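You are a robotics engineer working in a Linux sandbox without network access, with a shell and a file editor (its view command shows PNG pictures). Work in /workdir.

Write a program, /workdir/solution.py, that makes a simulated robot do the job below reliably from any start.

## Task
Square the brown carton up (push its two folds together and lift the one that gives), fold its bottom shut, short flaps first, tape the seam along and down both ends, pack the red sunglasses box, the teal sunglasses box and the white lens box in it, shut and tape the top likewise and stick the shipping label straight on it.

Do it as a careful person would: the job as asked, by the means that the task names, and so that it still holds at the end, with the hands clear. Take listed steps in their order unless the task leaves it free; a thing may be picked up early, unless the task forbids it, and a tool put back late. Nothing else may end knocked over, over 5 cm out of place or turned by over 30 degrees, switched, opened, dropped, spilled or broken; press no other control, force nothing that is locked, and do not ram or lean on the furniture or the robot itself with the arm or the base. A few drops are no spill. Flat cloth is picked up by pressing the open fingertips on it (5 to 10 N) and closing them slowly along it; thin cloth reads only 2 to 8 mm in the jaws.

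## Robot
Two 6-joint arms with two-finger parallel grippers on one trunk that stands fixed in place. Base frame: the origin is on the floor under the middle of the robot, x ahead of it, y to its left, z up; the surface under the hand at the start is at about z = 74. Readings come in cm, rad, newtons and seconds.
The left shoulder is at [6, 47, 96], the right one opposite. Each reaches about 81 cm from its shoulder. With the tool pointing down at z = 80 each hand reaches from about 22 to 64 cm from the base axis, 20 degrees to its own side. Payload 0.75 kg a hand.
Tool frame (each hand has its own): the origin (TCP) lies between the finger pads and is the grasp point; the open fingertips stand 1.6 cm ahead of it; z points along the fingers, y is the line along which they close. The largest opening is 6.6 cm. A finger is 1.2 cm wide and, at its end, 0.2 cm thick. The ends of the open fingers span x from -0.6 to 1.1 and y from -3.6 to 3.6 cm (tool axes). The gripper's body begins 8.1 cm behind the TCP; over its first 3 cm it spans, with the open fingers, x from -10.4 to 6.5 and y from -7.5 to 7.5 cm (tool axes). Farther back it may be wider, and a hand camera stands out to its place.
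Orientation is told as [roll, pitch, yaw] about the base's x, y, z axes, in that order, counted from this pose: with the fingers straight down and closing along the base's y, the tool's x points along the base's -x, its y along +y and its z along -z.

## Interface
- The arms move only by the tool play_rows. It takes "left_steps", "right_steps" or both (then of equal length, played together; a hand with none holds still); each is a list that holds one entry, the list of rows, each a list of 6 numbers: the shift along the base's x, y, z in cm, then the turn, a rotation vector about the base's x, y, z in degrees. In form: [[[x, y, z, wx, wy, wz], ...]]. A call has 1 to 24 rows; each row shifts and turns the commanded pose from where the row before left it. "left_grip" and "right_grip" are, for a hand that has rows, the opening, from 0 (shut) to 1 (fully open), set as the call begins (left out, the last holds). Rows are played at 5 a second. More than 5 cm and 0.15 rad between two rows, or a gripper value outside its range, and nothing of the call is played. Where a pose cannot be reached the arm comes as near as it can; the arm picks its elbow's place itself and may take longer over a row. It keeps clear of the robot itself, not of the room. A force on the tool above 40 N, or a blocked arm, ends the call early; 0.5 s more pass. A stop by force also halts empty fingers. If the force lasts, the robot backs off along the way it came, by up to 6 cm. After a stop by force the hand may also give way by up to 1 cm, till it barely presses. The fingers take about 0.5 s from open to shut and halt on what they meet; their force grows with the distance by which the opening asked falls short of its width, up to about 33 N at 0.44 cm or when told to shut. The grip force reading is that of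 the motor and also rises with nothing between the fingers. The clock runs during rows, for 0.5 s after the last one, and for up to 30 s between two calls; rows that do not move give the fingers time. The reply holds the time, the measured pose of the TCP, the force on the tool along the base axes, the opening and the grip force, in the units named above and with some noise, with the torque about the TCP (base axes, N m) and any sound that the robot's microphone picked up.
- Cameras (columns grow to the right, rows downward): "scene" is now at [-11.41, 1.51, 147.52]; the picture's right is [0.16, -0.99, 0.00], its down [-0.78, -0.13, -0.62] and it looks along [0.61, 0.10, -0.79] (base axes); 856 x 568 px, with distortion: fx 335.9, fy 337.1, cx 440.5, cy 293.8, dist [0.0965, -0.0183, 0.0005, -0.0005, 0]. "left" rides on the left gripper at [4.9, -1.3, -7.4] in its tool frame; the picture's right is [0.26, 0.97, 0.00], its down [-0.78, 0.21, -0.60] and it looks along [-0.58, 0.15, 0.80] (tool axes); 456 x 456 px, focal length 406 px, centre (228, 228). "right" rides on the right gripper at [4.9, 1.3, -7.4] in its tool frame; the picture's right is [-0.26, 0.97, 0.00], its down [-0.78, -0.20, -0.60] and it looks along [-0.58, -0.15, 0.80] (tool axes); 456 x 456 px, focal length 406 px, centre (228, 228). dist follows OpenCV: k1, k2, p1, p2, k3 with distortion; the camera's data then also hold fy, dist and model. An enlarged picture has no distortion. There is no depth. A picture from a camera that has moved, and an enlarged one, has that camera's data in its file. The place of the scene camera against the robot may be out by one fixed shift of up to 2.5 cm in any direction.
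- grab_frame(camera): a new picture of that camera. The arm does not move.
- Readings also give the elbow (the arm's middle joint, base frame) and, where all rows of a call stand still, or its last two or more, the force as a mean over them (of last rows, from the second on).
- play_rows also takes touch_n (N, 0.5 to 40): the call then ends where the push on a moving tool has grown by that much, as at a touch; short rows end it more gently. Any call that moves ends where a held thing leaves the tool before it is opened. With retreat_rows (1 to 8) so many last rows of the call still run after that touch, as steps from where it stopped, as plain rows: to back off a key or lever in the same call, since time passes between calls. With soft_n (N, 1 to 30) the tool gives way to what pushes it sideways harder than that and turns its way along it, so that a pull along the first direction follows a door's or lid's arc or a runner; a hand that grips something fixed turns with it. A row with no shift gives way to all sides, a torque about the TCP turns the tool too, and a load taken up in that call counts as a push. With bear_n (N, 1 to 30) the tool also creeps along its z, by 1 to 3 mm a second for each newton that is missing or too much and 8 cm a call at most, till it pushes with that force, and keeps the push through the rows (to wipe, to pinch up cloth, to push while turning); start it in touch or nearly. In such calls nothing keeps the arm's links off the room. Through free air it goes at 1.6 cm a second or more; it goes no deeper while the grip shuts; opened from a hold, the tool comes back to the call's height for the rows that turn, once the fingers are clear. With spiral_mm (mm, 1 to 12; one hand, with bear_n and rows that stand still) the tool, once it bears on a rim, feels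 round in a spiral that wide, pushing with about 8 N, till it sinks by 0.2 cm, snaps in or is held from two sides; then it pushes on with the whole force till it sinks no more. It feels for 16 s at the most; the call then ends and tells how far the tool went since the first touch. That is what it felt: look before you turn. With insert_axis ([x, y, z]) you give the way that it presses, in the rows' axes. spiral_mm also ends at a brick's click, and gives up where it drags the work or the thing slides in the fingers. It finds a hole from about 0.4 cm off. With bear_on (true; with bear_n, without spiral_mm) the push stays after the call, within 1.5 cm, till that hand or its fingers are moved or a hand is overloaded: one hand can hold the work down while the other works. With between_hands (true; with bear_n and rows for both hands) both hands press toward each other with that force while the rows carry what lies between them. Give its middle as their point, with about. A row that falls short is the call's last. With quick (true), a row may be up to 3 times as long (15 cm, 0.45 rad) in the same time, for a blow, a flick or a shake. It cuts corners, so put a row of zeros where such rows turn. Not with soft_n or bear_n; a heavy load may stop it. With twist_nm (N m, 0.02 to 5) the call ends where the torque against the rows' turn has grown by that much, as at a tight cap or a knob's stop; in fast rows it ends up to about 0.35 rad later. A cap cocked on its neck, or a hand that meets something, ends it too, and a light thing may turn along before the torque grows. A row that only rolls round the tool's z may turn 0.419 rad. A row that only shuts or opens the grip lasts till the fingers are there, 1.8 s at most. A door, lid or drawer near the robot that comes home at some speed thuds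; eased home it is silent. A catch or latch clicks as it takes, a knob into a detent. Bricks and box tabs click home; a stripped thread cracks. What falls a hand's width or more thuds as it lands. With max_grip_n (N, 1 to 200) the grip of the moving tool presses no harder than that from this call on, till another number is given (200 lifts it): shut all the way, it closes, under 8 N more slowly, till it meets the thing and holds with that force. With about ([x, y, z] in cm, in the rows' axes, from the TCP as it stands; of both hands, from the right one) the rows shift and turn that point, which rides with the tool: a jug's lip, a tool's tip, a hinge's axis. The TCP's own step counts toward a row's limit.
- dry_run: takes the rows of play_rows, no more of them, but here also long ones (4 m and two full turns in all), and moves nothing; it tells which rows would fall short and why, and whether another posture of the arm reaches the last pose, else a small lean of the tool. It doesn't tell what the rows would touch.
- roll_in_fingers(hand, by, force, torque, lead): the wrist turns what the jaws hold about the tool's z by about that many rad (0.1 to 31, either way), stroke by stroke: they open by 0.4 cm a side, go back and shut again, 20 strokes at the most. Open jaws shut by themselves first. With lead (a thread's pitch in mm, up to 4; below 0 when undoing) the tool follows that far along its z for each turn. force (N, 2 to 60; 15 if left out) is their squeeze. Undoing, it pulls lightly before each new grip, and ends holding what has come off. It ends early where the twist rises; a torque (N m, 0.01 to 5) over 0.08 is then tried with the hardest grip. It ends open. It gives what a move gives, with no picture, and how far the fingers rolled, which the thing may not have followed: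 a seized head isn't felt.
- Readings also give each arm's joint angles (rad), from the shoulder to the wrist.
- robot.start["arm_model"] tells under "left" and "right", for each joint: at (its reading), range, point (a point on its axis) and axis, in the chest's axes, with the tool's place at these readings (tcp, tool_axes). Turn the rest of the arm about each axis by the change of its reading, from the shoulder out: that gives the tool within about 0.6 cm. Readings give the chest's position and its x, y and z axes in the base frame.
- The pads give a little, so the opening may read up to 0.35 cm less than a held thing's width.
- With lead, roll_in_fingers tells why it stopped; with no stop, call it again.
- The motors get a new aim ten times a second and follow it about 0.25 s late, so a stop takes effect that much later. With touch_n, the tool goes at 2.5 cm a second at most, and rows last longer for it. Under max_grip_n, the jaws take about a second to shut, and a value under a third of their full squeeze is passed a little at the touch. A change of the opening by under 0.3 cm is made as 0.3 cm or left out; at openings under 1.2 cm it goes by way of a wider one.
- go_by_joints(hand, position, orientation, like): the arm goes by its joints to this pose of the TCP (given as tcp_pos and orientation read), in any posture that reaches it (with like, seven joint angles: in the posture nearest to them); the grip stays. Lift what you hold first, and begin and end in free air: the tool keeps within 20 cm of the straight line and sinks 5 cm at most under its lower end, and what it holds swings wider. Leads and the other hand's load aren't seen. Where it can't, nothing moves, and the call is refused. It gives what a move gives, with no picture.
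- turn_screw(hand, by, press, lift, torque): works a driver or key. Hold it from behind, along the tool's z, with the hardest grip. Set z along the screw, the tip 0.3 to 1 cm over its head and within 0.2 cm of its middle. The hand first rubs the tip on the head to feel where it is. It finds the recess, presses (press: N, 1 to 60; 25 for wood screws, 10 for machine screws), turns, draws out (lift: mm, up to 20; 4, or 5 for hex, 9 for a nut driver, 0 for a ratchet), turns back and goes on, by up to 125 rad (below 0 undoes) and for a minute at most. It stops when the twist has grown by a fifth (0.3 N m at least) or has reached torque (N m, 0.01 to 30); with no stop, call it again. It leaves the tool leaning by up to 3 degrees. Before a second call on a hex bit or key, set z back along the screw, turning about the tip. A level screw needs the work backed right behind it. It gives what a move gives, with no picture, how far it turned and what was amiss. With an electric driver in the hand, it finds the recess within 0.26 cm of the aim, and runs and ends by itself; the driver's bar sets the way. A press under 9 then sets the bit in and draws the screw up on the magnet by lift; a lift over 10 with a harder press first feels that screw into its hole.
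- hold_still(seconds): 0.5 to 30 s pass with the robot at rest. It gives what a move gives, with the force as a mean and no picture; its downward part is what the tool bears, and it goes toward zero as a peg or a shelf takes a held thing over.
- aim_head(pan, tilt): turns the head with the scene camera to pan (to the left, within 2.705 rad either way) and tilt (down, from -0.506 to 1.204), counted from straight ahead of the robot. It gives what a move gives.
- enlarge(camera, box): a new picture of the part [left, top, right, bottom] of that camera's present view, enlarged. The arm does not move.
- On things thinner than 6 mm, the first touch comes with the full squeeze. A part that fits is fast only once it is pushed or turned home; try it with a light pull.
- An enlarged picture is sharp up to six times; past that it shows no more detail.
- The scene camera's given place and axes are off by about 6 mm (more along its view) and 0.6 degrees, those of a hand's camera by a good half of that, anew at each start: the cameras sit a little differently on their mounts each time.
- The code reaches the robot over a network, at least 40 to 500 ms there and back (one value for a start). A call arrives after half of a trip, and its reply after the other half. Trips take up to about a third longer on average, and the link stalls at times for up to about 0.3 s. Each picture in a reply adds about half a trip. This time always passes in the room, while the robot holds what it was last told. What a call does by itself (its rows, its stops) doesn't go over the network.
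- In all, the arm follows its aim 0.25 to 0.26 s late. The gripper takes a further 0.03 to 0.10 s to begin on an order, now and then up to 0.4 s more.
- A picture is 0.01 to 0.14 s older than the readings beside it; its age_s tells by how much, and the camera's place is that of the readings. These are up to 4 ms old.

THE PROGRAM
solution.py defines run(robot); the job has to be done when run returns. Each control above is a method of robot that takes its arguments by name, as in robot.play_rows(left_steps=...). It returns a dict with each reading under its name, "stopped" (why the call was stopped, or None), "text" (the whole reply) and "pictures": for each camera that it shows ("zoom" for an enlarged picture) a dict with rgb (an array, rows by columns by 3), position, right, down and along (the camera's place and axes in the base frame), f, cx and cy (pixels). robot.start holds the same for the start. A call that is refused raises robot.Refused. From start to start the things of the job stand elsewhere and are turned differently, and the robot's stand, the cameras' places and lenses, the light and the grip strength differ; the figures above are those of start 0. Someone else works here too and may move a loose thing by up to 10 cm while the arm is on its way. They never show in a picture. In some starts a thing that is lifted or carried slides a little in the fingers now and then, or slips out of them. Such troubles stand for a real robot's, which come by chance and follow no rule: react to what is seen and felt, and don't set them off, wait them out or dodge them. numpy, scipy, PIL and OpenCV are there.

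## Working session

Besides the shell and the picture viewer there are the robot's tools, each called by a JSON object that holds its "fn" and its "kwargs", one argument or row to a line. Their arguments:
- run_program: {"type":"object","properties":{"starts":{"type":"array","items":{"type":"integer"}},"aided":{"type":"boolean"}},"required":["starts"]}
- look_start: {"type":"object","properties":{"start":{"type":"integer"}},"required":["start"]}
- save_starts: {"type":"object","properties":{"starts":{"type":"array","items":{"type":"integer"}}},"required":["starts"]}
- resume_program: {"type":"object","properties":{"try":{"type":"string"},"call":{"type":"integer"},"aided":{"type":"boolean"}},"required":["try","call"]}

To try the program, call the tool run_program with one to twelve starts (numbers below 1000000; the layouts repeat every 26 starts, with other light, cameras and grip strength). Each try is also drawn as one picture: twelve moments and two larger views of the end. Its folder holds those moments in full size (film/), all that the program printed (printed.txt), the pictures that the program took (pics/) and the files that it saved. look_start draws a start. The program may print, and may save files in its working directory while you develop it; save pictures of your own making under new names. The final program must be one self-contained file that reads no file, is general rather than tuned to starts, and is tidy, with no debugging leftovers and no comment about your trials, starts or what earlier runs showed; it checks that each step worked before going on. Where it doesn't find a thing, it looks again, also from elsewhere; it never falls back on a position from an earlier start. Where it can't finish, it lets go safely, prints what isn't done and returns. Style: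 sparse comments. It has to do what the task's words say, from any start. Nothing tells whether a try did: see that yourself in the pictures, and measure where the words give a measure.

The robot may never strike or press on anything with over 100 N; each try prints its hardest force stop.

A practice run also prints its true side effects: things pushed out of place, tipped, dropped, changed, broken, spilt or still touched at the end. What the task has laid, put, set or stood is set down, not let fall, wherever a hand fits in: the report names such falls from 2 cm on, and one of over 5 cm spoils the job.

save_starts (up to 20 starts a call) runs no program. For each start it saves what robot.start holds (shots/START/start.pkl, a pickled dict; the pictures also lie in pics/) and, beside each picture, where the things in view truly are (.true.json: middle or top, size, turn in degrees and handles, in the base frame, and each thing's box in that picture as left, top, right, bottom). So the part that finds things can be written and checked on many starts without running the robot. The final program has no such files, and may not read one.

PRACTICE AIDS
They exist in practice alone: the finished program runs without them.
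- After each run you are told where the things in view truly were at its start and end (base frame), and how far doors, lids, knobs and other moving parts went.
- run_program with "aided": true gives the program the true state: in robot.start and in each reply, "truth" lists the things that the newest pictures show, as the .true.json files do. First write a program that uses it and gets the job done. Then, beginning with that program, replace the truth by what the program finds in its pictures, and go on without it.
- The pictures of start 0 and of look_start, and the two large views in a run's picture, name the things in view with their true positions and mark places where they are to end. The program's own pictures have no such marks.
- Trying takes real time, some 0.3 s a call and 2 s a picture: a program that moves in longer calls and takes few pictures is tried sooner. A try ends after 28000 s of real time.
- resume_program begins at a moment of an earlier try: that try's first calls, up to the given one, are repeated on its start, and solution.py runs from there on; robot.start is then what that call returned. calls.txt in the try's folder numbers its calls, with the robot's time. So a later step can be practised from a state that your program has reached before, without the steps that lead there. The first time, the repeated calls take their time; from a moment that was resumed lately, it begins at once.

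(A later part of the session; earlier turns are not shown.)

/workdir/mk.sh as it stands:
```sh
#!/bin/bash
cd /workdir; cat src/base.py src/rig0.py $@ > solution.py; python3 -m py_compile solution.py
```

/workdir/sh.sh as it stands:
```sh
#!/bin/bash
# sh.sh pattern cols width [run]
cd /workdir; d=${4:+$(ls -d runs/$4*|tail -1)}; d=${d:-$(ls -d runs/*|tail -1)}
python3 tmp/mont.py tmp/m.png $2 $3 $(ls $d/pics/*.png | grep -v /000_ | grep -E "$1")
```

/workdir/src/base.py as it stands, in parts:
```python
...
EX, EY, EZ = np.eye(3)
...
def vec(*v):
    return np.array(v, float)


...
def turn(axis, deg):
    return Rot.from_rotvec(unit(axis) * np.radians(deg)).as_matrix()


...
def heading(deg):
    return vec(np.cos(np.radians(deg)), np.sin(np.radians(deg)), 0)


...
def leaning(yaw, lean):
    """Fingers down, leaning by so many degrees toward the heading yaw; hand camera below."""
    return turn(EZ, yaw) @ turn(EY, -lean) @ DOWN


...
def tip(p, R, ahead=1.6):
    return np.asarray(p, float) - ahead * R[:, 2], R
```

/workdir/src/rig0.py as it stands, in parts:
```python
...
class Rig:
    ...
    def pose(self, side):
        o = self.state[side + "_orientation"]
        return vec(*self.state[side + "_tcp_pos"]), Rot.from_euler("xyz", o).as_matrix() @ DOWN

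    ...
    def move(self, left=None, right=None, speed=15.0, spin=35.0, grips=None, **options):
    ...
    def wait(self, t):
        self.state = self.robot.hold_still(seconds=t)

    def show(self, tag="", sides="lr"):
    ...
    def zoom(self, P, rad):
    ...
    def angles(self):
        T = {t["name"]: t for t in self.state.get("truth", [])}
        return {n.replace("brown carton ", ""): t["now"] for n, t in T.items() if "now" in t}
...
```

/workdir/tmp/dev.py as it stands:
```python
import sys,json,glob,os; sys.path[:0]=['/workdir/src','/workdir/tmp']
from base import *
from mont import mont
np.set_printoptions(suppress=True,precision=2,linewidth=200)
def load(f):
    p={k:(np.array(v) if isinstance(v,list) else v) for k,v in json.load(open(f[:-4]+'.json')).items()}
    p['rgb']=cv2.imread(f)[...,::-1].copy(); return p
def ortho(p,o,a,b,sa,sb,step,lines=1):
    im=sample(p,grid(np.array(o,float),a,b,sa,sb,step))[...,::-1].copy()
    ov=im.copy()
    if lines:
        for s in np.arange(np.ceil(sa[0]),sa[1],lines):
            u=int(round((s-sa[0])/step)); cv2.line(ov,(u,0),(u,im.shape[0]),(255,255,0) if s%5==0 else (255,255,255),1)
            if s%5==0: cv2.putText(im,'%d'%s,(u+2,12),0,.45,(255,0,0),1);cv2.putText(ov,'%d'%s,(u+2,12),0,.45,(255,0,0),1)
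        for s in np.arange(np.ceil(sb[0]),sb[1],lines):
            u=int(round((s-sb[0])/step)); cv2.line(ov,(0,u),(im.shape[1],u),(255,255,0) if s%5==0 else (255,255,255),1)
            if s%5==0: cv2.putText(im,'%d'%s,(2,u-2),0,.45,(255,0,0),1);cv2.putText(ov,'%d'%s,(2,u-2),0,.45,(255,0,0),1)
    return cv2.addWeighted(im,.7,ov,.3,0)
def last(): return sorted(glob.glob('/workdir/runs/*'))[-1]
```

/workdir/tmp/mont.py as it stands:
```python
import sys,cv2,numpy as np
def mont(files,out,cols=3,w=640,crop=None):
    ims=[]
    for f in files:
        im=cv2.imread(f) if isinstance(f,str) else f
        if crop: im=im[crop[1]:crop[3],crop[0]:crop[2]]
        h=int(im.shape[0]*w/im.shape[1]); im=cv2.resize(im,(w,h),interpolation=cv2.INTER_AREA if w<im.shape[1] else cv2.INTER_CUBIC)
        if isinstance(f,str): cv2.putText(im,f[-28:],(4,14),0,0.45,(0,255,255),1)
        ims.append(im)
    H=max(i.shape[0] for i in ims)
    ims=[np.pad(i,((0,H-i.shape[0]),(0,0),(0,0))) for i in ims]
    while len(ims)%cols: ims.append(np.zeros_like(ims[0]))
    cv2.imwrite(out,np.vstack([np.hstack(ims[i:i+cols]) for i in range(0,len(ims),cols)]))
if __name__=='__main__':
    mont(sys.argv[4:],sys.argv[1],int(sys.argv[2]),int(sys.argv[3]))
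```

{"fn": "run_program", "kwargs": {
  "starts": [3],
  "aided": true
}}

```text
start 3: the program ran to its end; ended at 31 s after 18 calls; force stops 0; side effects: sample red is still touched; picture: runs/010_start3/film.png
truly, at the start (base frame, cm): brown carton middle [36.1, -19.7, 74.2], turned -96.0 degrees; red sunglasses box middle [41.6, 1.4, 76.1], turned -11.0 degrees; brown carton inside top [31.7, -19.2, 82.8], turned -96.0 degrees; teal sunglasses box middle [32.8, 22.2, 76.1], turned 84.0 degrees; white lens box middle [60.5, -5.2, 76.0], turned 81.0 degrees; shipping label middle [50.1, 18.3, 81.5], turned -101.0 degrees; brown carton left wall middle [36.5, -16.2, 74.9], turned to 2.0 degrees (shut 90.0, open 0.0); brown carton left top flap middle [45.4, -17.2, 74.9], turned to 0.0 degrees (shut 90.0, open 0.0); brown carton left bottom flap middle [27.6, -15.2, 74.9], turned to 0.0 degrees (shut 90.0, open 0.0); brown carton front top flap middle [45.4, -20.7, 74.2], turned to 0.0 degrees (shut 90.0, open 0.0); brown carton front bottom flap middle [26.8, -18.6, 74.2], turned to 0.0 degrees (shut 90.0, open 0.0); brown carton back wall middle [34.2, -36.6, 75.2], turned to 178.0 degrees (shut 90.0, open 0.0); brown carton back top flap middle [43.6, -37.6, 75.2], turned to 0.0 degrees (shut 90.0, open 0.0); brown carton back bottom flap middle [24.9, -35.5, 75.2], turned to 0.0 degrees (shut 90.0, open 0.0); label feeder middle [52.7, 17.8, 77.7], turned -101.0 degrees; carton leaflet middle [76.3, -23.7, 87.3], turned -88.0 degrees
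truly, at the end (base frame, cm): brown carton middle [36.4, -18.5, 74.2], turned -98.0 degrees; red sunglasses box middle [42.2, -0.1, 76.0], turned -9.0 degrees; brown carton inside top [32.0, -17.9, 82.8], turned -98.0 degrees; teal sunglasses box middle [32.8, 22.2, 76.1], turned 84.0 degrees; white lens box middle [60.5, -5.2, 76.0], turned 81.0 degrees; shipping label middle [50.1, 18.3, 81.5], turned -101.0 degrees; brown carton left wall middle [36.9, -15.0, 74.9], turned to 2.0 degrees (shut 90.0, open 0.0); brown carton left bottom flap middle [28.0, -13.9, 74.9], turned to 0.0 degrees (shut 90.0, open 0.0); brown carton left top flap middle [45.8, -16.2, 74.9], turned to 0.0 degrees (shut 90.0, open 0.0); brown carton front bottom flap middle [27.1, -17.3, 74.2], turned to 0.0 degrees (shut 90.0, open 0.0); brown carton front top flap middle [45.7, -19.7, 74.2], turned to 0.0 degrees (shut 90.0, open 0.0); brown carton back wall middle [34.2, -35.4, 75.2], turned to 178.0 degrees (shut 90.0, open 0.0); brown carton back top flap middle [43.5, -36.6, 75.2], turned to 0.0 degrees (shut 90.0, open 0.0); brown carton back bottom flap middle [24.9, -34.1, 75.2], turned to 0.0 degrees (shut 90.0, open 0.0); red tape gun middle [48.1, -55.8, 76.9], turned -18.0 degrees; label feeder middle [52.7, 17.8, 77.7], turned -101.0 degrees
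truly, parts that move: brown carton left wall turns from 90 (shut) to 0 (open) degrees: 2 at the start, 2 to 2 on the way, 2 at the end; brown carton left top flap turns from 90 (shut) to 0 (open) degrees: 0 at the start, 0 to 0 on the way, 0 at the end; brown carton left bottom flap turns from 90 (shut) to 0 (open) degrees: 0 at the start, 0 to 0 on the way, 0 at the end; brown carton front top flap turns from 90 (shut) to 0 (open) degrees: 0 at the start, 0 to 0 on the way, 0 at the end; brown carton front bottom flap turns from 90 (shut) to 0 (open) degrees: 0 at the start, 0 to 0 on the way, 0 at the end; brown carton back wall turns from 90 (shut) to 0 (open) degrees: 178 at the start, 178 to 178 on the way, 178 at the end; brown carton back top flap turns from 90 (shut) to 0 (open) degrees: 0 at the start, 0 to 0 on the way, 0 at the end; brown carton back bottom flap turns from 90 (shut) to 0 (open) degrees: 0 at the start, 0 to 0 on the way, 0 at the end
7.1] g0.00 q[ 66.  36. -98.] | r p[ 32.5 -51.5  76.8] e[-0.25  0.17  1.44] r[ 1.4 -0.   1.3] F[-10.1   2.5  25.3] g0.00 q[  45.   60. -159.]
push t=8 | l p[38.  -6.1 77.6] e[0.5  0.17 2.27] r[-1.4  1.   0. ] F[-3.6  9.7 17.3] g0.00 q[ 65.  36. -96.] | r p[ 33.4 -49.1  76.2] e[ 0.3  -0.4   0.86] r[ 1.1 -0.2  0.4] F[-1.1 -6.3 15.2] g0.00 q[  50.   57. -160.]
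{'left wall': 2.0, 'back wall': 178.0, 'left top flap': 0.0, 'left bottom flap': 0.0, 'back top flap': 0.0, 'front top flap': 0.0, 'front bottom flap': 0.0, 'back bottom flap': 0.0}
arc10 t=9 | l p[38.  -6.1 77.6] e[0.5  0.13 2.28] r[-1.4  1.   0. ] F[-3.9  9.5 16.2] g0.00 q[ 65.  36. -96.] | r p[ 32.8 -47.8  78.1] e[-0.36  0.22 -0.13] r[1.4 1.7 0.4] F[ 1.1 -2.6 -3.6] g0.00 q[  49.   58. -155.]
{'left wall': 2.0, 'left bottom flap': 0.0, 'back wall': 178.0, 'left top flap': 0.0, 'back top flap': 0.0, 'front bottom flap': 0.0, 'front top flap': 0.0, 'back bottom flap': 0.0}
arc30 t=11 | l p[38.  -6.2 77.6] e[0.51 0.07 2.29] r[-1.4  0.9  0.1] F[-2.9  9.1 16. ] g0.00 q[ 65.  36. -96.] | r p[ 33.  -46.2  83.1] e[-0.28 -0.03 -0.23] r[1.3 1.7 0.3] F[ 2.2 -1.  -2.8] g0.00 q[  48.   63. -147.]
{'left wall': 2.0, 'left bottom flap': 0.0, 'left top flap': 0.0, 'back wall': 178.0, 'front bottom flap': 0.0, 'front top flap': 0.0, 'back top flap': 0.0, 'back bottom flap': 0.0}
arc60 t=14 | l p[38.  -6.2 77.6] e[0.52 0.05 2.3 ] r[-1.5  0.8  0.1] F[-2.3  8.6 16.3] g0.00 q[ 65.  36. -96.] | r p[ 33.7 -40.6  88.8] e[-0.23 -0.03 -0.2 ] r[1.  2.  0.7] F[ 2.5 -0.7 -1.8] g0.00 q[  50.   65. -133.]
{'left wall': 2.0, 'left bottom flap': 0.0, 'left top flap': 0.0, 'back wall': 178.0, 'front bottom flap': 0.0, 'front top flap': 0.0, 'back top flap': 0.0, 'back bottom flap': 0.0}
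arc90 t=16 | l p[38.  -6.2 77.6] e[0.53 0.03 2.3 ] r[-1.5  0.8  0.1] F[-3.3  7.2 16.1] g0.00 q[ 65.  36. -96.] | r p[ 34.1 -32.8  90.7] e[-0.67 -0.09 -0.45] r[0.7 2.7 0.9] F[ 0.5  0.  -1.2] g0.00 q[  56.   59. -121.]
{'left wall': 2.0, 'left bottom flap': 0.0, 'left top flap': 0.0, 'front bottom flap': 0.0, 'front top flap': 0.0, 'back wall': 178.0, 'back bottom flap': 0.0, 'back top flap': 0.0}
{'left wall': 2.0, 'left bottom flap': 0.0, 'left top flap': 0.0, 'front bottom flap': 0.0, 'front top flap': 0.0, 'back wall': 178.0, 'back top flap': 0.0, 'back bottom flap': 0.0}
{'left wall': 2.0, 'left bottom flap': 0.0, 'left top flap': 0.0, 'front bottom flap': 0.0, 'front top flap': 0.0, 'back wall': 178.0, 'back top flap': 0.0, 'back bottom flap': 0.0}
```

```bash
cd /workdir; ./sh.sh 'right|zoom' 4 470
```

```text
(no output)
```

View /workdir/tmp/m.png

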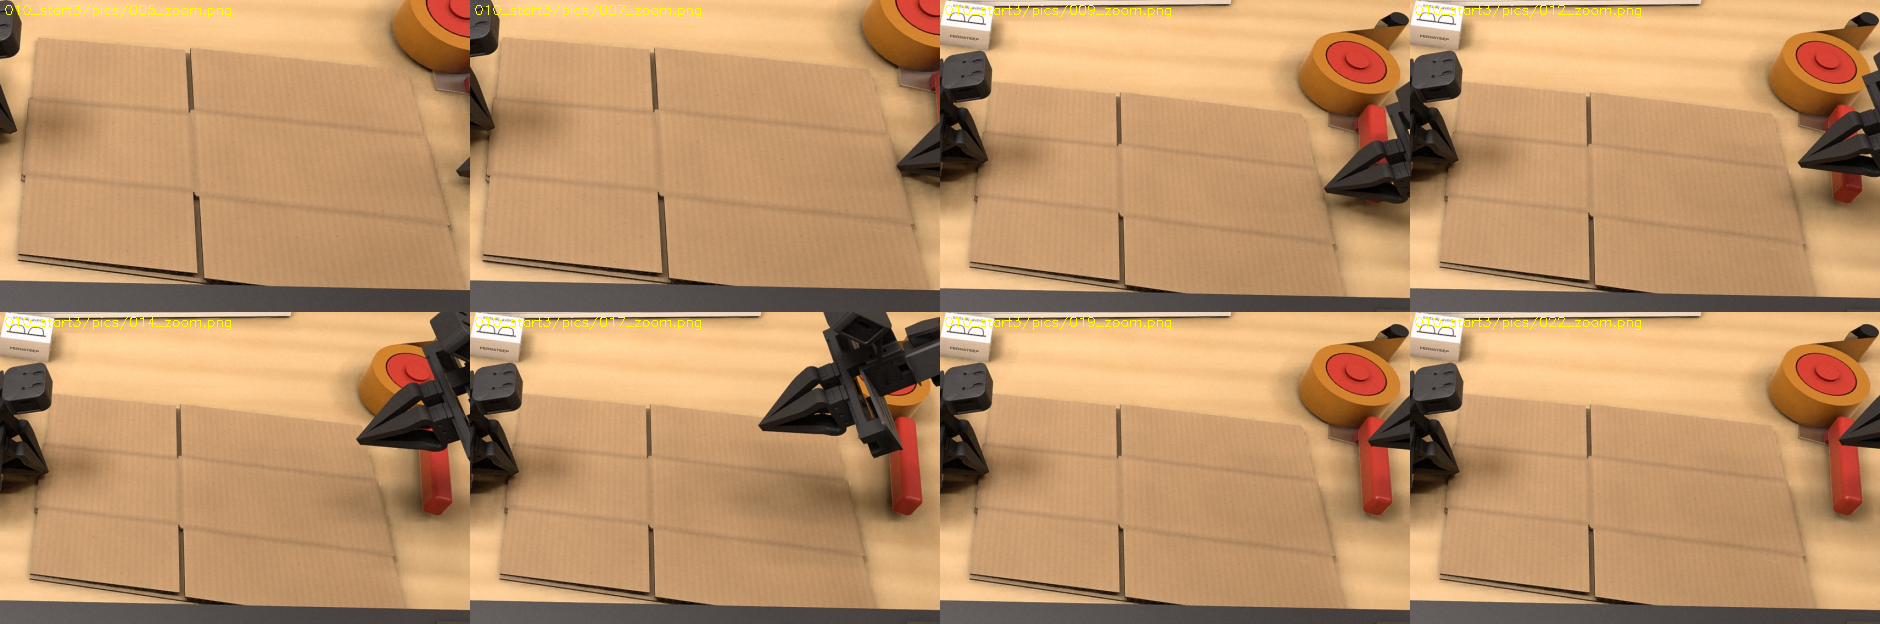

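```bash
cd /workdir
cat > exp/e6.py <<'E'
def run(robot):
    g=Rig(robot)
    C=vec(36.1,-19.7,74); yaw=-96; a=heading(yaw); b=heading(yaw+90)
    Lf=C-12.2*a; H=C+12*a+.4*EZ
    RL=leaning(yaw,20)@turn(EZ,180); RR=leaning(yaw+180,20)
    g.move(left=(vec(36,10,100),leaning(60,0)),right=tip(H+20*a+14*EZ,RR),grips={'left':0,'right':0})
    g.move(left=tip(Lf-1.5*a+14*EZ,RL)); g.show('over')
    g.move(left=tip(Lf-1.5*a+.2*EZ,RL),right=tip(H+19*a-.2*EZ,RR),speed=8); g.show('down')
    g.move(left=tip(Lf+.2*a+.2*EZ,RL),right=tip(H+16*a-.2*EZ,RR),speed=3); g.show('push')
    g.zoom(C+8*a,18); print(g.angles())
    def arc(t,r=15.6): return tip(H+r*(np.cos(np.radians(t))*a+np.sin(np.radians(t))*EZ),leaning(yaw+180,np.interp(t,[10,40],[20,50])))
    for ts in [(5,10),(20,30),(40,50,60),(70,80)]:
        g.move(right=[arc(t) for t in ts],speed=5); g.show('arc%d'%ts[-1])
        g.zoom(C+8*a+6*EZ,18); print(g.angles().get('left wall'))
    g.move(right=tip(H+14*EZ+15*a,leaning(yaw+180,50)),speed=5); g.zoom(C+8*a+6*EZ,18); print(g.angles())
    g.wait(10); g.zoom(C+8*a+6*EZ,18); print(g.angles())
E
./mk.sh exp/e6.py
```

```text
(no output)
```

{"fn": "run_program", "kwargs": {
  "starts": [3],
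  "aided": true
}}

```text
start 3: the program ran to its end; ended at 31 s after 18 calls; force stops 0; side effects: parcel left is still touched; picture: runs/011_start3/film.png
truly, at the start (base frame, cm): brown carton middle [36.1, -19.7, 74.2], turned -96.0 degrees; red sunglasses box middle [41.6, 1.4, 76.1], turned -11.0 degrees; brown carton inside top [31.7, -19.2, 82.8], turned -96.0 degrees; teal sunglasses box middle [32.8, 22.2, 76.1], turned 84.0 degrees; white lens box middle [60.5, -5.2, 76.0], turned 81.0 degrees; shipping label middle [50.1, 18.3, 81.5], turned -101.0 degrees; brown carton left wall middle [36.5, -16.2, 74.9], turned to 2.0 degrees (shut 90.0, open 0.0); brown carton left top flap middle [45.4, -17.2, 74.9], turned to 0.0 degrees (shut 90.0, open 0.0); brown carton left bottom flap middle [27.6, -15.2, 74.9], turned to 0.0 degrees (shut 90.0, open 0.0); brown carton front top flap middle [45.4, -20.7, 74.2], turned to 0.0 degrees (shut 90.0, open 0.0); brown carton front bottom flap middle [26.8, -18.6, 74.2], turned to 0.0 degrees (shut 90.0, open 0.0); brown carton back wall middle [34.2, -36.6, 75.2], turned to 178.0 degrees (shut 90.0, open 0.0); brown carton back top flap middle [43.6, -37.6, 75.2], turned to 0.0 degrees (shut 90.0, open 0.0); brown carton back bottom flap middle [24.9, -35.5, 75.2], turned to 0.0 degrees (shut 90.0, open 0.0); label feeder middle [52.7, 17.8, 77.7], turned -101.0 degrees; carton leaflet middle [76.3, -23.7, 87.3], turned -88.0 degrees
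truly, at the end (base frame, cm): brown carton middle [35.8, -20.9, 74.2], turned -96.0 degrees; red sunglasses box middle [41.6, 1.4, 76.1], turned -11.0 degrees; brown carton inside top [31.4, -20.4, 82.8], turned -96.0 degrees; teal sunglasses box middle [32.8, 22.2, 76.1], turned 84.0 degrees; white lens box middle [60.5, -5.2, 76.0], turned 81.0 degrees; shipping label middle [50.1, 18.3, 81.5], turned -101.0 degrees; brown carton left wall middle [36.3, -16.9, 77.3], turned to 18.6 degrees (shut 90.0, open 0.0); brown carton left bottom flap middle [27.3, -15.9, 77.3], turned to 0.0 degrees (shut 90.0, open 0.0); brown carton left top flap middle [45.2, -17.9, 77.3], turned to 0.0 degrees (shut 90.0, open 0.0); brown carton back wall middle [34.0, -36.9, 80.0], turned to 161.4 degrees (shut 90.0, open 0.0); brown carton front bottom flap middle [26.5, -19.8, 74.2], turned to 0.0 degrees (shut 90.0, open 0.0); brown carton front top flap middle [45.1, -21.9, 74.2], turned to 0.0 degrees (shut 90.0, open 0.0); brown carton back top flap middle [43.3, -37.9, 80.0], turned to 0.0 degrees (shut 90.0, open 0.0); brown carton right bottom flap middle [24.6, -39.8, 76.9], turned to -0.0 degrees (shut 90.0, open 0.0); brown carton back bottom flap middle [24.7, -35.8, 80.0], turned to 0.0 degrees (shut 90.0, open 0.0); red tape gun middle [48.1, -55.9, 76.9], turned -10.0 degrees
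truly, parts that move: brown carton left wall turns from 90 (shut) to 0 (open) degrees: 2 at the start, 2 to 79.7 on the way, 18.6 at the end; brown carton left top flap turns from 90 (shut) to 0 (open) degrees: 0 at the start, 0 to 0 on the way, 0 at the end; brown carton left bottom flap turns from 90 (shut) to 0 (open) degrees: 0 at the start, 0 to 0 on the way, 0 at the end; brown carton front top flap turns from 90 (shut) to 0 (open) degrees: 0 at the start, 0 to 0 on the way, 0 at the end; brown carton front bottom flap turns from 90 (shut) to 0 (open) degrees: 0 at the start, 0 to 0 on the way, 0 at the end; brown carton back wall turns from 90 (shut) to 0 (open) degrees: 178 at the start, 100.3 to 178 on the way, 161.4 at the end; brown carton back top flap turns from 90 (shut) to 0 (open) degrees: 0 at the start, 0 to 0 on the way, 0 at the end; brown carton back bottom flap turns from 90 (shut) to 0 (open) degrees: 0 at the start, 0 to 0 on the way, 0 at the end
over t=5 | l p[37.6 -5.  89.8] e[0.   0.48 0.25] r[ 2.1 -0.4  0.1] F[-3.1  4.5 -0.1] g0.00 q[ 12.  71. 136.] | r p[ 32.4 -52.   90.5] e[-0.27  0.07  0.64] r[0.9 1.2 0.1] F[-3.   2.2  0.2] g0.00 q[  21.   65. -119.]
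down t=8 | l p[37.6 -5.3 76.5] e[0.04 0.19 0.77] r[ 1.4 -0.8  0.4] F[ 0.4 -0.8  1.7] g0.00 q[ 14.  53. 132.] | r p[ 32.8 -51.2  76.6] e[-0.04 -0.08  0.87] r[1.  0.7 0.2] F[ 0.7 -0.4  1.2] g0.00 q[  33.   38. -136.]
push t=9 | l p[38.5 -5.5 75.8] e[1.1  1.68 0.07] r[ 2.9 -0.8  1.1] F[-5.3 21.   6.5] g0.00 q[ 13.  56. 134.] | r p[ 33.1 -49.3  76.1] e[ 0.   -1.25  0.4 ] r[-0.   0.7 -0.4] F[ -0.9 -18.    0.2] g0.00 q[  35.   35. -134.]
{'left wall': 2.0, 'back wall': 177.9, 'left bottom flap': 0.0, 'left top flap': 0.0, 'back top flap': 0.0, 'back bottom flap': 0.0, 'front bottom flap': 0.0, 'front top flap': 0.0}
arc10 t=11 | l p[38.7 -5.4 75.8] e[1.29 1.81 0.05] r[ 3.  -0.8  1.2] F[-2.2 21.6  6.6] g0.00 q[ 13.  56. 134.] | r p[ 33.2 -48.9  78.7] e[-0.01 -1.41  0.06] r[-0.2  0.7 -1. ] F[ -0.7 -19.6   0.2] g0.00 q[  32.   38. -127.]
10.6
arc30 t=13 | l p[38.9 -5.3 75.8] e[1.45 1.92 0.05] r[ 3.2 -0.8  1.4] F[-3.4 22.   8.4] g0.00 q[ 12.  56. 134.] | r p[ 33.2 -47.1  83.6] e[-0.14 -1.05  0.22] r[-0.5  0.7 -0.6] F[ -3.5 -19.1   8.1] g0.00 q[  44.   59. -142.]
30.9
arc60 t=15 | l p[38.9 -5.3 75.8] e[1.47 1.92 0.06] r[ 3.2 -0.8  1.4] F[-1.8 18.   7.6] g0.00 q[ 12.  57. 134.] | r p[ 34.3 -41.1  89.6] e[ 0.38 -0.49  0.69] r[ 1.1  0.7 -0.5] F[ 1.4 -8.8  9. ] g0.00 q[  54.   69. -137.]
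61.8
arc80 t=17 | l p[38.9 -5.3 75.8] e[1.48 1.89 0.05] r[ 3.  -0.8  1.4] F[-1.8 21.6  4.2] g0.00 q[ 12.  56. 134.] | r p[ 34.9 -36.3  91.6] e[ 0.48 -0.75  0.78] r[ 0.8  0.4 -0.7] F[ -1.3 -15.   13.7] g0.00 q[  58.   65. -129.]
79.7
{'left wall': 18.6, 'left bottom flap': 0.0, 'left top flap': 0.0, 'back wall': 161.4, 'right wall': 18.6, 'front bottom flap': 0.0, 'front top flap': 0.0, 'back top flap': 0.0, 'right top flap': -0.0, 'back bottom flap': 0.0}
{'left wall': 18.6, 'left bottom flap': 0.0, 'left top flap': 0.0, 'back wall': 161.4, 'front bottom flap': 0.0, 'front top flap': 0.0, 'back top flap': 0.0, 'right bottom flap': -0.0, 'back bottom flap': 0.0}
```

```bash
cd /workdir; ./sh.sh 'right|zoom' 4 470
```

```text
(no output)
```

View /workdir/tmp/m.png

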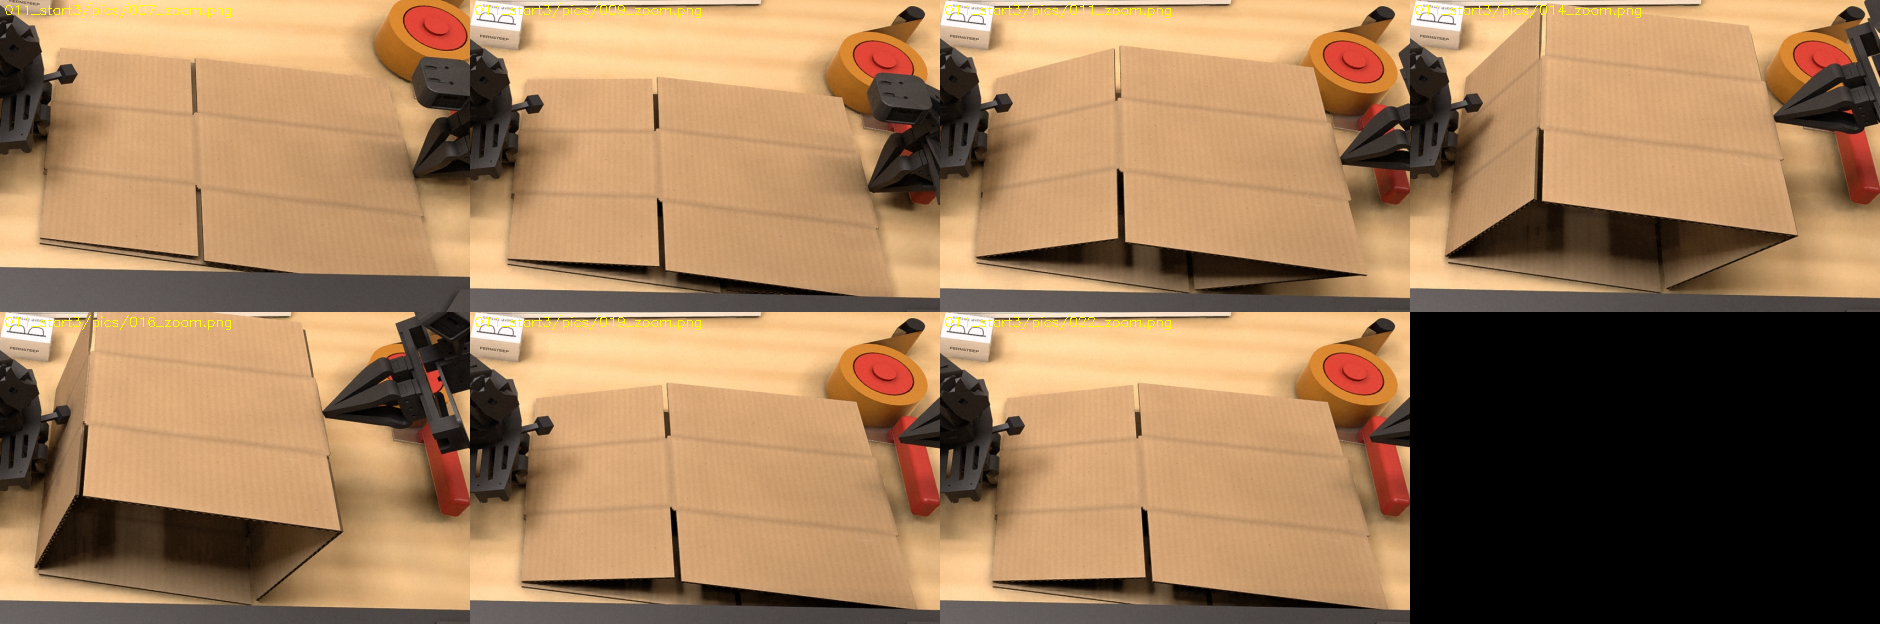

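```bash
cd /workdir
cat runs/011_start3/calls.txt | tr '\n' ';'
cat > exp/e7.py <<'E'
def run(robot):
    g=Rig(robot)
    C=vec(35.8,-20.9,74); yaw=-96; a=heading(yaw); b=heading(yaw+90)
    H=C+12*a+.4*EZ
    def arc(t,r=14): return tip(H+r*(np.cos(np.radians(t))*a+np.sin(np.radians(t))*EZ),leaning(yaw+180,np.interp(t,[90,130],[60,50])))
    p,R=g.pose('left')
    g.move(left=(p-2*a+2*EZ,R),speed=3);g.move(left=(p-12*a+22*EZ,R))
    g.zoom(C+4*a+6*EZ,18); print(g.angles().get('left wall'),g.truth['brown carton']['centre'])
    for ts in [(70,80,90),(100,110),(120,130),(140,150)]:
        g.move(right=[arc(t) for t in ts],speed=5)
        g.zoom(C+4*a+6*EZ,18); print(ts,g.angles().get('left wall'),g.truth['brown carton']['centre'])
    for ts in [(140,130),(120,110),(100,90),(80,70)]:
        g.move(right=[arc(t) for t in ts],speed=5)
        g.zoom(C+4*a+6*EZ,18); print(ts,g.angles().get('left wall'),g.truth['brown carton']['centre'])
E
./mk.sh exp/e7.py
```

```text
1 3.2 s play_rows;2 5.2 s play_rows;3 7.5 s play_rows;4 9.1 s play_rows;5 9.2 s grab_frame;6 9.3 s enlarge;7 10.8 s play_rows;8 10.8 s enlarge;9 12.7 s play_rows;10 12.7 s enlarge;11 15.2 s play_rows;12 15.2 s enlarge;13 17.1 s play_rows;14 17.1 s enlarge;15 20.4 s play_rows;16 20.4 s enlarge;17 31.1 s hold_still;18 31.1 s enlarge;
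```

{"fn": "resume_program", "kwargs": {
  "try": "011_start3",
  "call": 12,
  "aided": true
}}

```text
start 3: the program ran to its end; ended at 36 s after 20 calls; force stops 0; side effects: none; picture: runs/012_start3/film.png
truly, at the start (base frame, cm): brown carton middle [36.1, -19.7, 74.2], turned -96.0 degrees; red sunglasses box middle [41.6, 1.4, 76.1], turned -11.0 degrees; brown carton inside top [31.7, -19.2, 82.8], turned -96.0 degrees; teal sunglasses box middle [32.8, 22.2, 76.1], turned 84.0 degrees; white lens box middle [60.5, -5.2, 76.0], turned 81.0 degrees; shipping label middle [50.1, 18.3, 81.5], turned -101.0 degrees; brown carton left wall middle [36.5, -16.2, 74.9], turned to 2.0 degrees (shut 90.0, open 0.0); brown carton left top flap middle [45.4, -17.2, 74.9], turned to 0.0 degrees (shut 90.0, open 0.0); brown carton left bottom flap middle [27.6, -15.2, 74.9], turned to 0.0 degrees (shut 90.0, open 0.0); brown carton front top flap middle [45.4, -20.7, 74.2], turned to 0.0 degrees (shut 90.0, open 0.0); brown carton front bottom flap middle [26.8, -18.6, 74.2], turned to 0.0 degrees (shut 90.0, open 0.0); brown carton back wall middle [34.2, -36.6, 75.2], turned to 178.0 degrees (shut 90.0, open 0.0); brown carton back top flap middle [43.6, -37.6, 75.2], turned to 0.0 degrees (shut 90.0, open 0.0); brown carton back bottom flap middle [24.9, -35.5, 75.2], turned to 0.0 degrees (shut 90.0, open 0.0); label feeder middle [52.7, 17.8, 77.7], turned -101.0 degrees; carton leaflet middle [76.3, -23.7, 87.3], turned -88.0 degrees
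truly, at the end (base frame, cm): brown carton middle [36.1, -16.7, 74.2], turned -94.0 degrees; red sunglasses box middle [41.6, 1.4, 76.1], turned -11.0 degrees; brown carton inside top [31.6, -16.3, 82.8], turned -94.0 degrees; teal sunglasses box middle [32.8, 22.2, 76.1], turned 84.0 degrees; white lens box middle [60.5, -5.2, 76.0], turned 81.0 degrees; shipping label middle [50.1, 18.3, 81.5], turned -101.0 degrees; brown carton back wall middle [34.9, -33.2, 78.3], turned to 167.4 degrees (shut 90.0, open 0.0); brown carton back bottom flap middle [25.5, -32.5, 78.3], turned to 0.0 degrees (shut 90.0, open 0.0); brown carton right bottom flap middle [25.7, -36.3, 76.0], turned to -0.0 degrees (shut 90.0, open 0.0); brown carton back top flap middle [44.3, -33.9, 78.3], turned to 0.0 degrees (shut 90.0, open 0.0); brown carton left wall middle [36.3, -12.9, 76.4], turned to 12.6 degrees (shut 90.0, open 0.0); red tape gun middle [48.1, -55.9, 76.9], turned -10.0 degrees; brown carton left top flap middle [45.3, -13.6, 76.4], turned to -0.0 degrees (shut 90.0, open 0.0); label feeder middle [52.7, 17.8, 77.7], turned -101.0 degrees; brown carton front bottom flap middle [26.7, -16.0, 74.2], turned to 0.0 degrees (shut 90.0, open 0.0); brown carton left bottom flap middle [27.4, -12.3, 76.4], turned to -0.0 degrees (shut 90.0, open 0.0)
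truly, parts that move: brown carton left wall turns from 90 (shut) to 0 (open) degrees: 2 at the start, 2 to 61.8 on the way, 12.6 at the end; brown carton left top flap turns from 90 (shut) to 0 (open) degrees: 0 at the start, 0 to 0 on the way, -0 at the end; brown carton left bottom flap turns from 90 (shut) to 0 (open) degrees: 0 at the start, 0 to 0 on the way, -0 at the end; brown carton front top flap turns from 90 (shut) to 0 (open) degrees: 0 at the start, 0 to 0 on the way, 0 at the end; brown carton front bottom flap turns from 90 (shut) to 0 (open) degrees: 0 at the start, 0 to 0 on the way, 0 at the end; brown carton back wall turns from 90 (shut) to 0 (open) degrees: 178 at the start, 118.2 to 178 on the way, 167.4 at the end; brown carton back top flap turns from 90 (shut) to 0 (open) degrees: 0 at the start, 0 to 0 on the way, 0 at the end; brown carton back bottom flap turns from 90 (shut) to 0 (open) degrees: 0 at the start, 0 to 0 on the way, 0 at the end
12.6 [36.1, -16.7, 74.2]
(70, 80, 90) 12.6 [36.1, -16.7, 74.2]
(100, 110) 12.6 [36.1, -16.7, 74.2]
(120, 130) 12.6 [36.1, -16.7, 74.2]
(140, 150) 12.6 [36.1, -16.7, 74.2]
(140, 130) 12.6 [36.1, -16.7, 74.2]
(120, 110) 12.6 [36.1, -16.7, 74.2]
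(100, 90) 12.6 [36.1, -16.7, 74.2]
(80, 70) 12.6 [36.1, -16.7, 74.2]
```

```bash
cd /workdir; ./sh.sh 'zoom' 5 380
```

```text
(no output)
```

View /workdir/tmp/m.png

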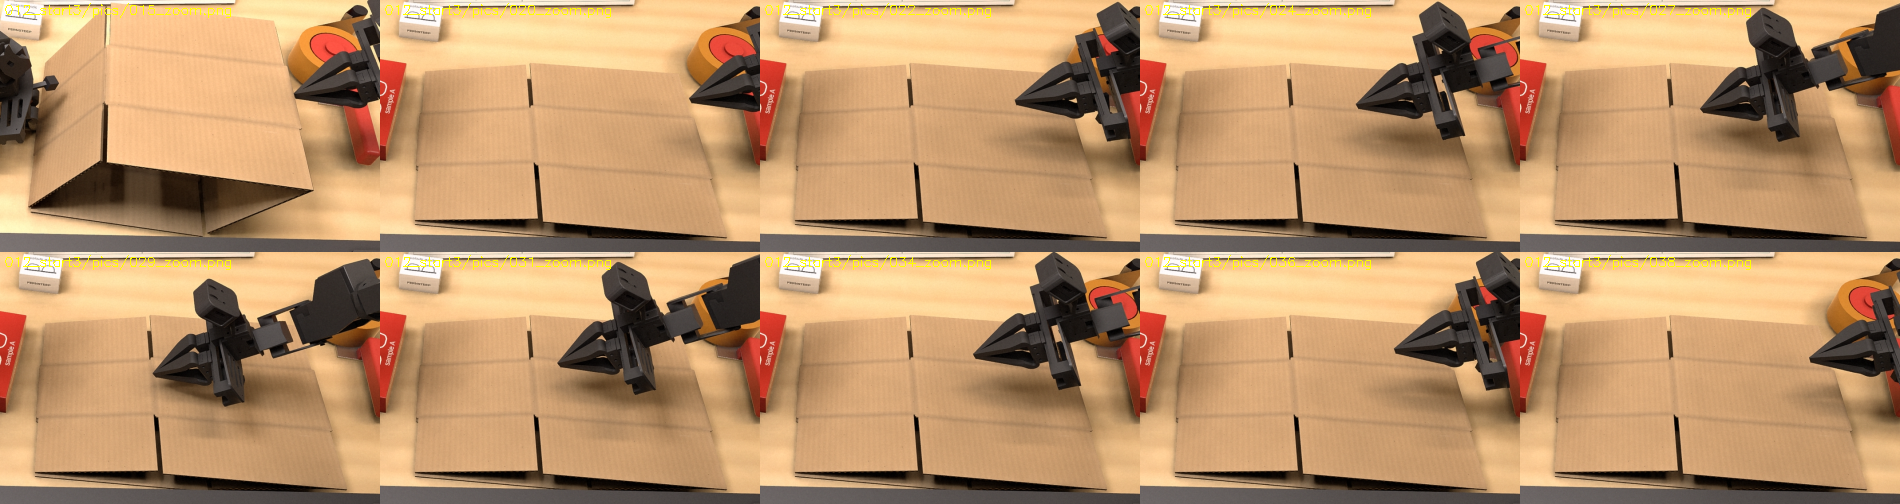

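```bash
cd /workdir
cat > tmp/t.py <<'E'
from dev import *
ims=[]
for i in range(12):
    p=load(f'shots/{i}/pics/000_scene.png')
    im=ortho(p,[0,0,74],-EY,-EX,(-60,95),(-100,-5),.25,lines=0)
    for y in range(-90,60,10): cv2.line(im,(int((60-y)*4),0),(int((60-y)*4),400),(255,0,0) if y==0 else (200,200,200),1)
    for x in range(10,100,10): cv2.line(im,(0,int((100-x)*4)),(700,int((100-x)*4)),(255,0,0) if x==40 else (200,200,200),1)
    cv2.putText(im,str(i),(5,25),0,.9,(0,0,255),2); ims.append(im)
mont(ims,'tmp/m.png',3,620)
E
python3 tmp/t.py
```

```text
(no output)
```

View /workdir/tmp/m.png

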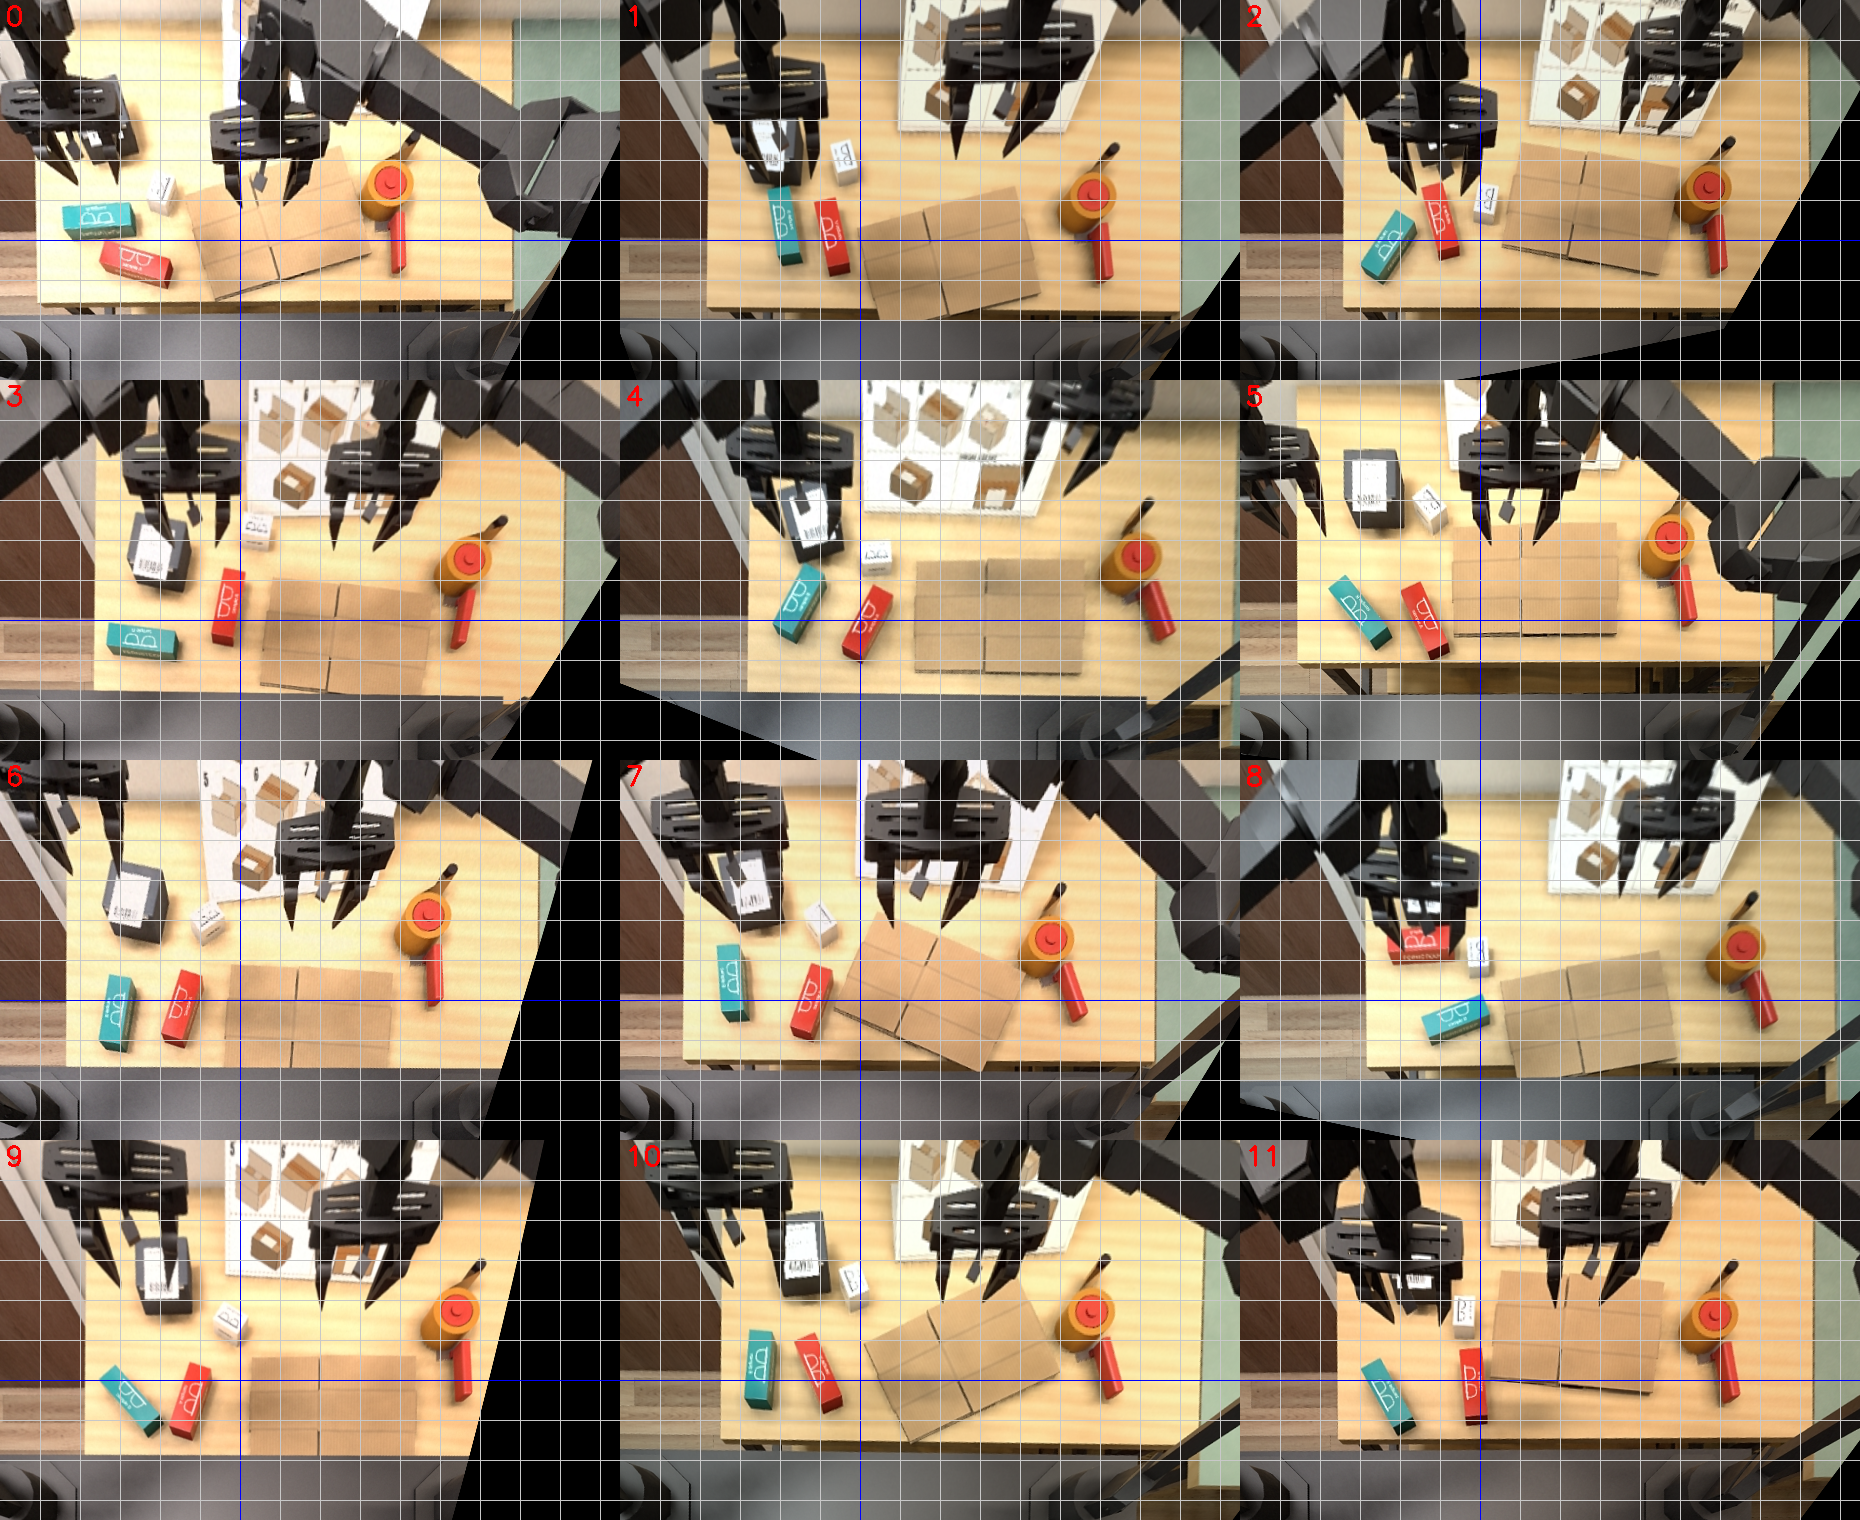

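```bash
cd /workdir
cat > exp/e8.py <<'E'
def st(g,tag,P,rad=20):
    g.zoom(P,rad); A=g.angles(); t=g.truth.get('brown carton',{})
    print(tag,{k.replace('bottom flap','B').replace('top flap','T').replace(' ',''):round(v) for k,v in A.items() if abs(v)>=1 and k!='back wall'},t.get('centre'),t.get('yaw'),t.get('tilt'))
def run(robot):
    g=Rig(robot)
    C=vec(49.9,-6,74); yaw=-90; a=heading(yaw); b=heading(yaw+90)
    Lf=C-12.2*a; H=C+12*a+.4*EZ
    RL=leaning(yaw,20)@turn(EZ,180); RR=leaning(yaw+180,20)
    g.move(left=(vec(40,15,100),leaning(60,0)),right=tip(H+20*a+14*EZ,RR),grips={'left':0,'right':0})
    g.move(left=tip(Lf-1.5*a+14*EZ,RL)); g.show('over')
    g.move(left=tip(Lf-1.5*a+.2*EZ,RL),right=tip(H+19*a-.2*EZ,RR),speed=8)
    g.move(left=tip(Lf+.0*a+.2*EZ,RL),right=tip(H+16.2*a-.2*EZ,RR),speed=3); g.show('push')
    def arc(t,r=15.6): return tip(H+r*(np.cos(np.radians(t))*a+np.sin(np.radians(t))*EZ),leaning(yaw+180,np.interp(t,[10,40],[20,50])))
    g.move(right=[arc(t) for t in (5,10,20,30,40)],speed=5); st(g,'40',C+8*a+6*EZ)
    g.move(left=tip(Lf+.2*EZ,leaning(yaw,35)@turn(EZ,180))); g.show('lean','l')
    g.move(right=[arc(t) for t in (50,60,70,80,90)],speed=5); st(g,'90',C+8*a+6*EZ); g.show()
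    g.move(right=[arc(t,16.5) for t in (80,70,60,50,40,30,20,15)],speed=8)
    g.move(right=tip(g.aim['right'][0]+4*a+4*EZ,g.aim['right'][1]),left=(g.aim['left'][0]-1.5*a,None)); 
    g.move(right=(vec(35,-30,95),leaning(20,20)),left=(g.aim['left'][0]-2*a+18*EZ,None),grips={'right':1}); st(g,'rest',C+8*a+6*EZ)
    t=g.truth['brown carton back bottom flap']; F=vec(*t['centre']); print(t)
    P=F-6*a-1.8*b
    R=leaning(0,55)@turn(EZ,90)
    g.move(right=(P-6*b+6*EZ,R)); g.show('pre','r')
    g.move(right=[(P-5*b+.5*EZ,R),(P+.5*EZ,R)],speed=6); g.show('in','r'); st(g,'in',C+8*a+6*EZ)
    g.move(right=(P+3.5*EZ+1*b,R),speed=3,grips={'right':0},max_grip_n=15); g.show('pinch','r'); st(g,'pinch',C+8*a+6*EZ)
    g.move(right=(P+14*EZ+3*b,R),speed=8); st(g,'lift',C+8*a+6*EZ)
    g.move(right=(vec(45,-15,102),leaning(0,0)@turn(EZ,90)),speed=8); g.show('hang','r'); st(g,'hang',vec(42,-12,88))
E
./mk.sh exp/e8.py
```

```text
(no output)
```

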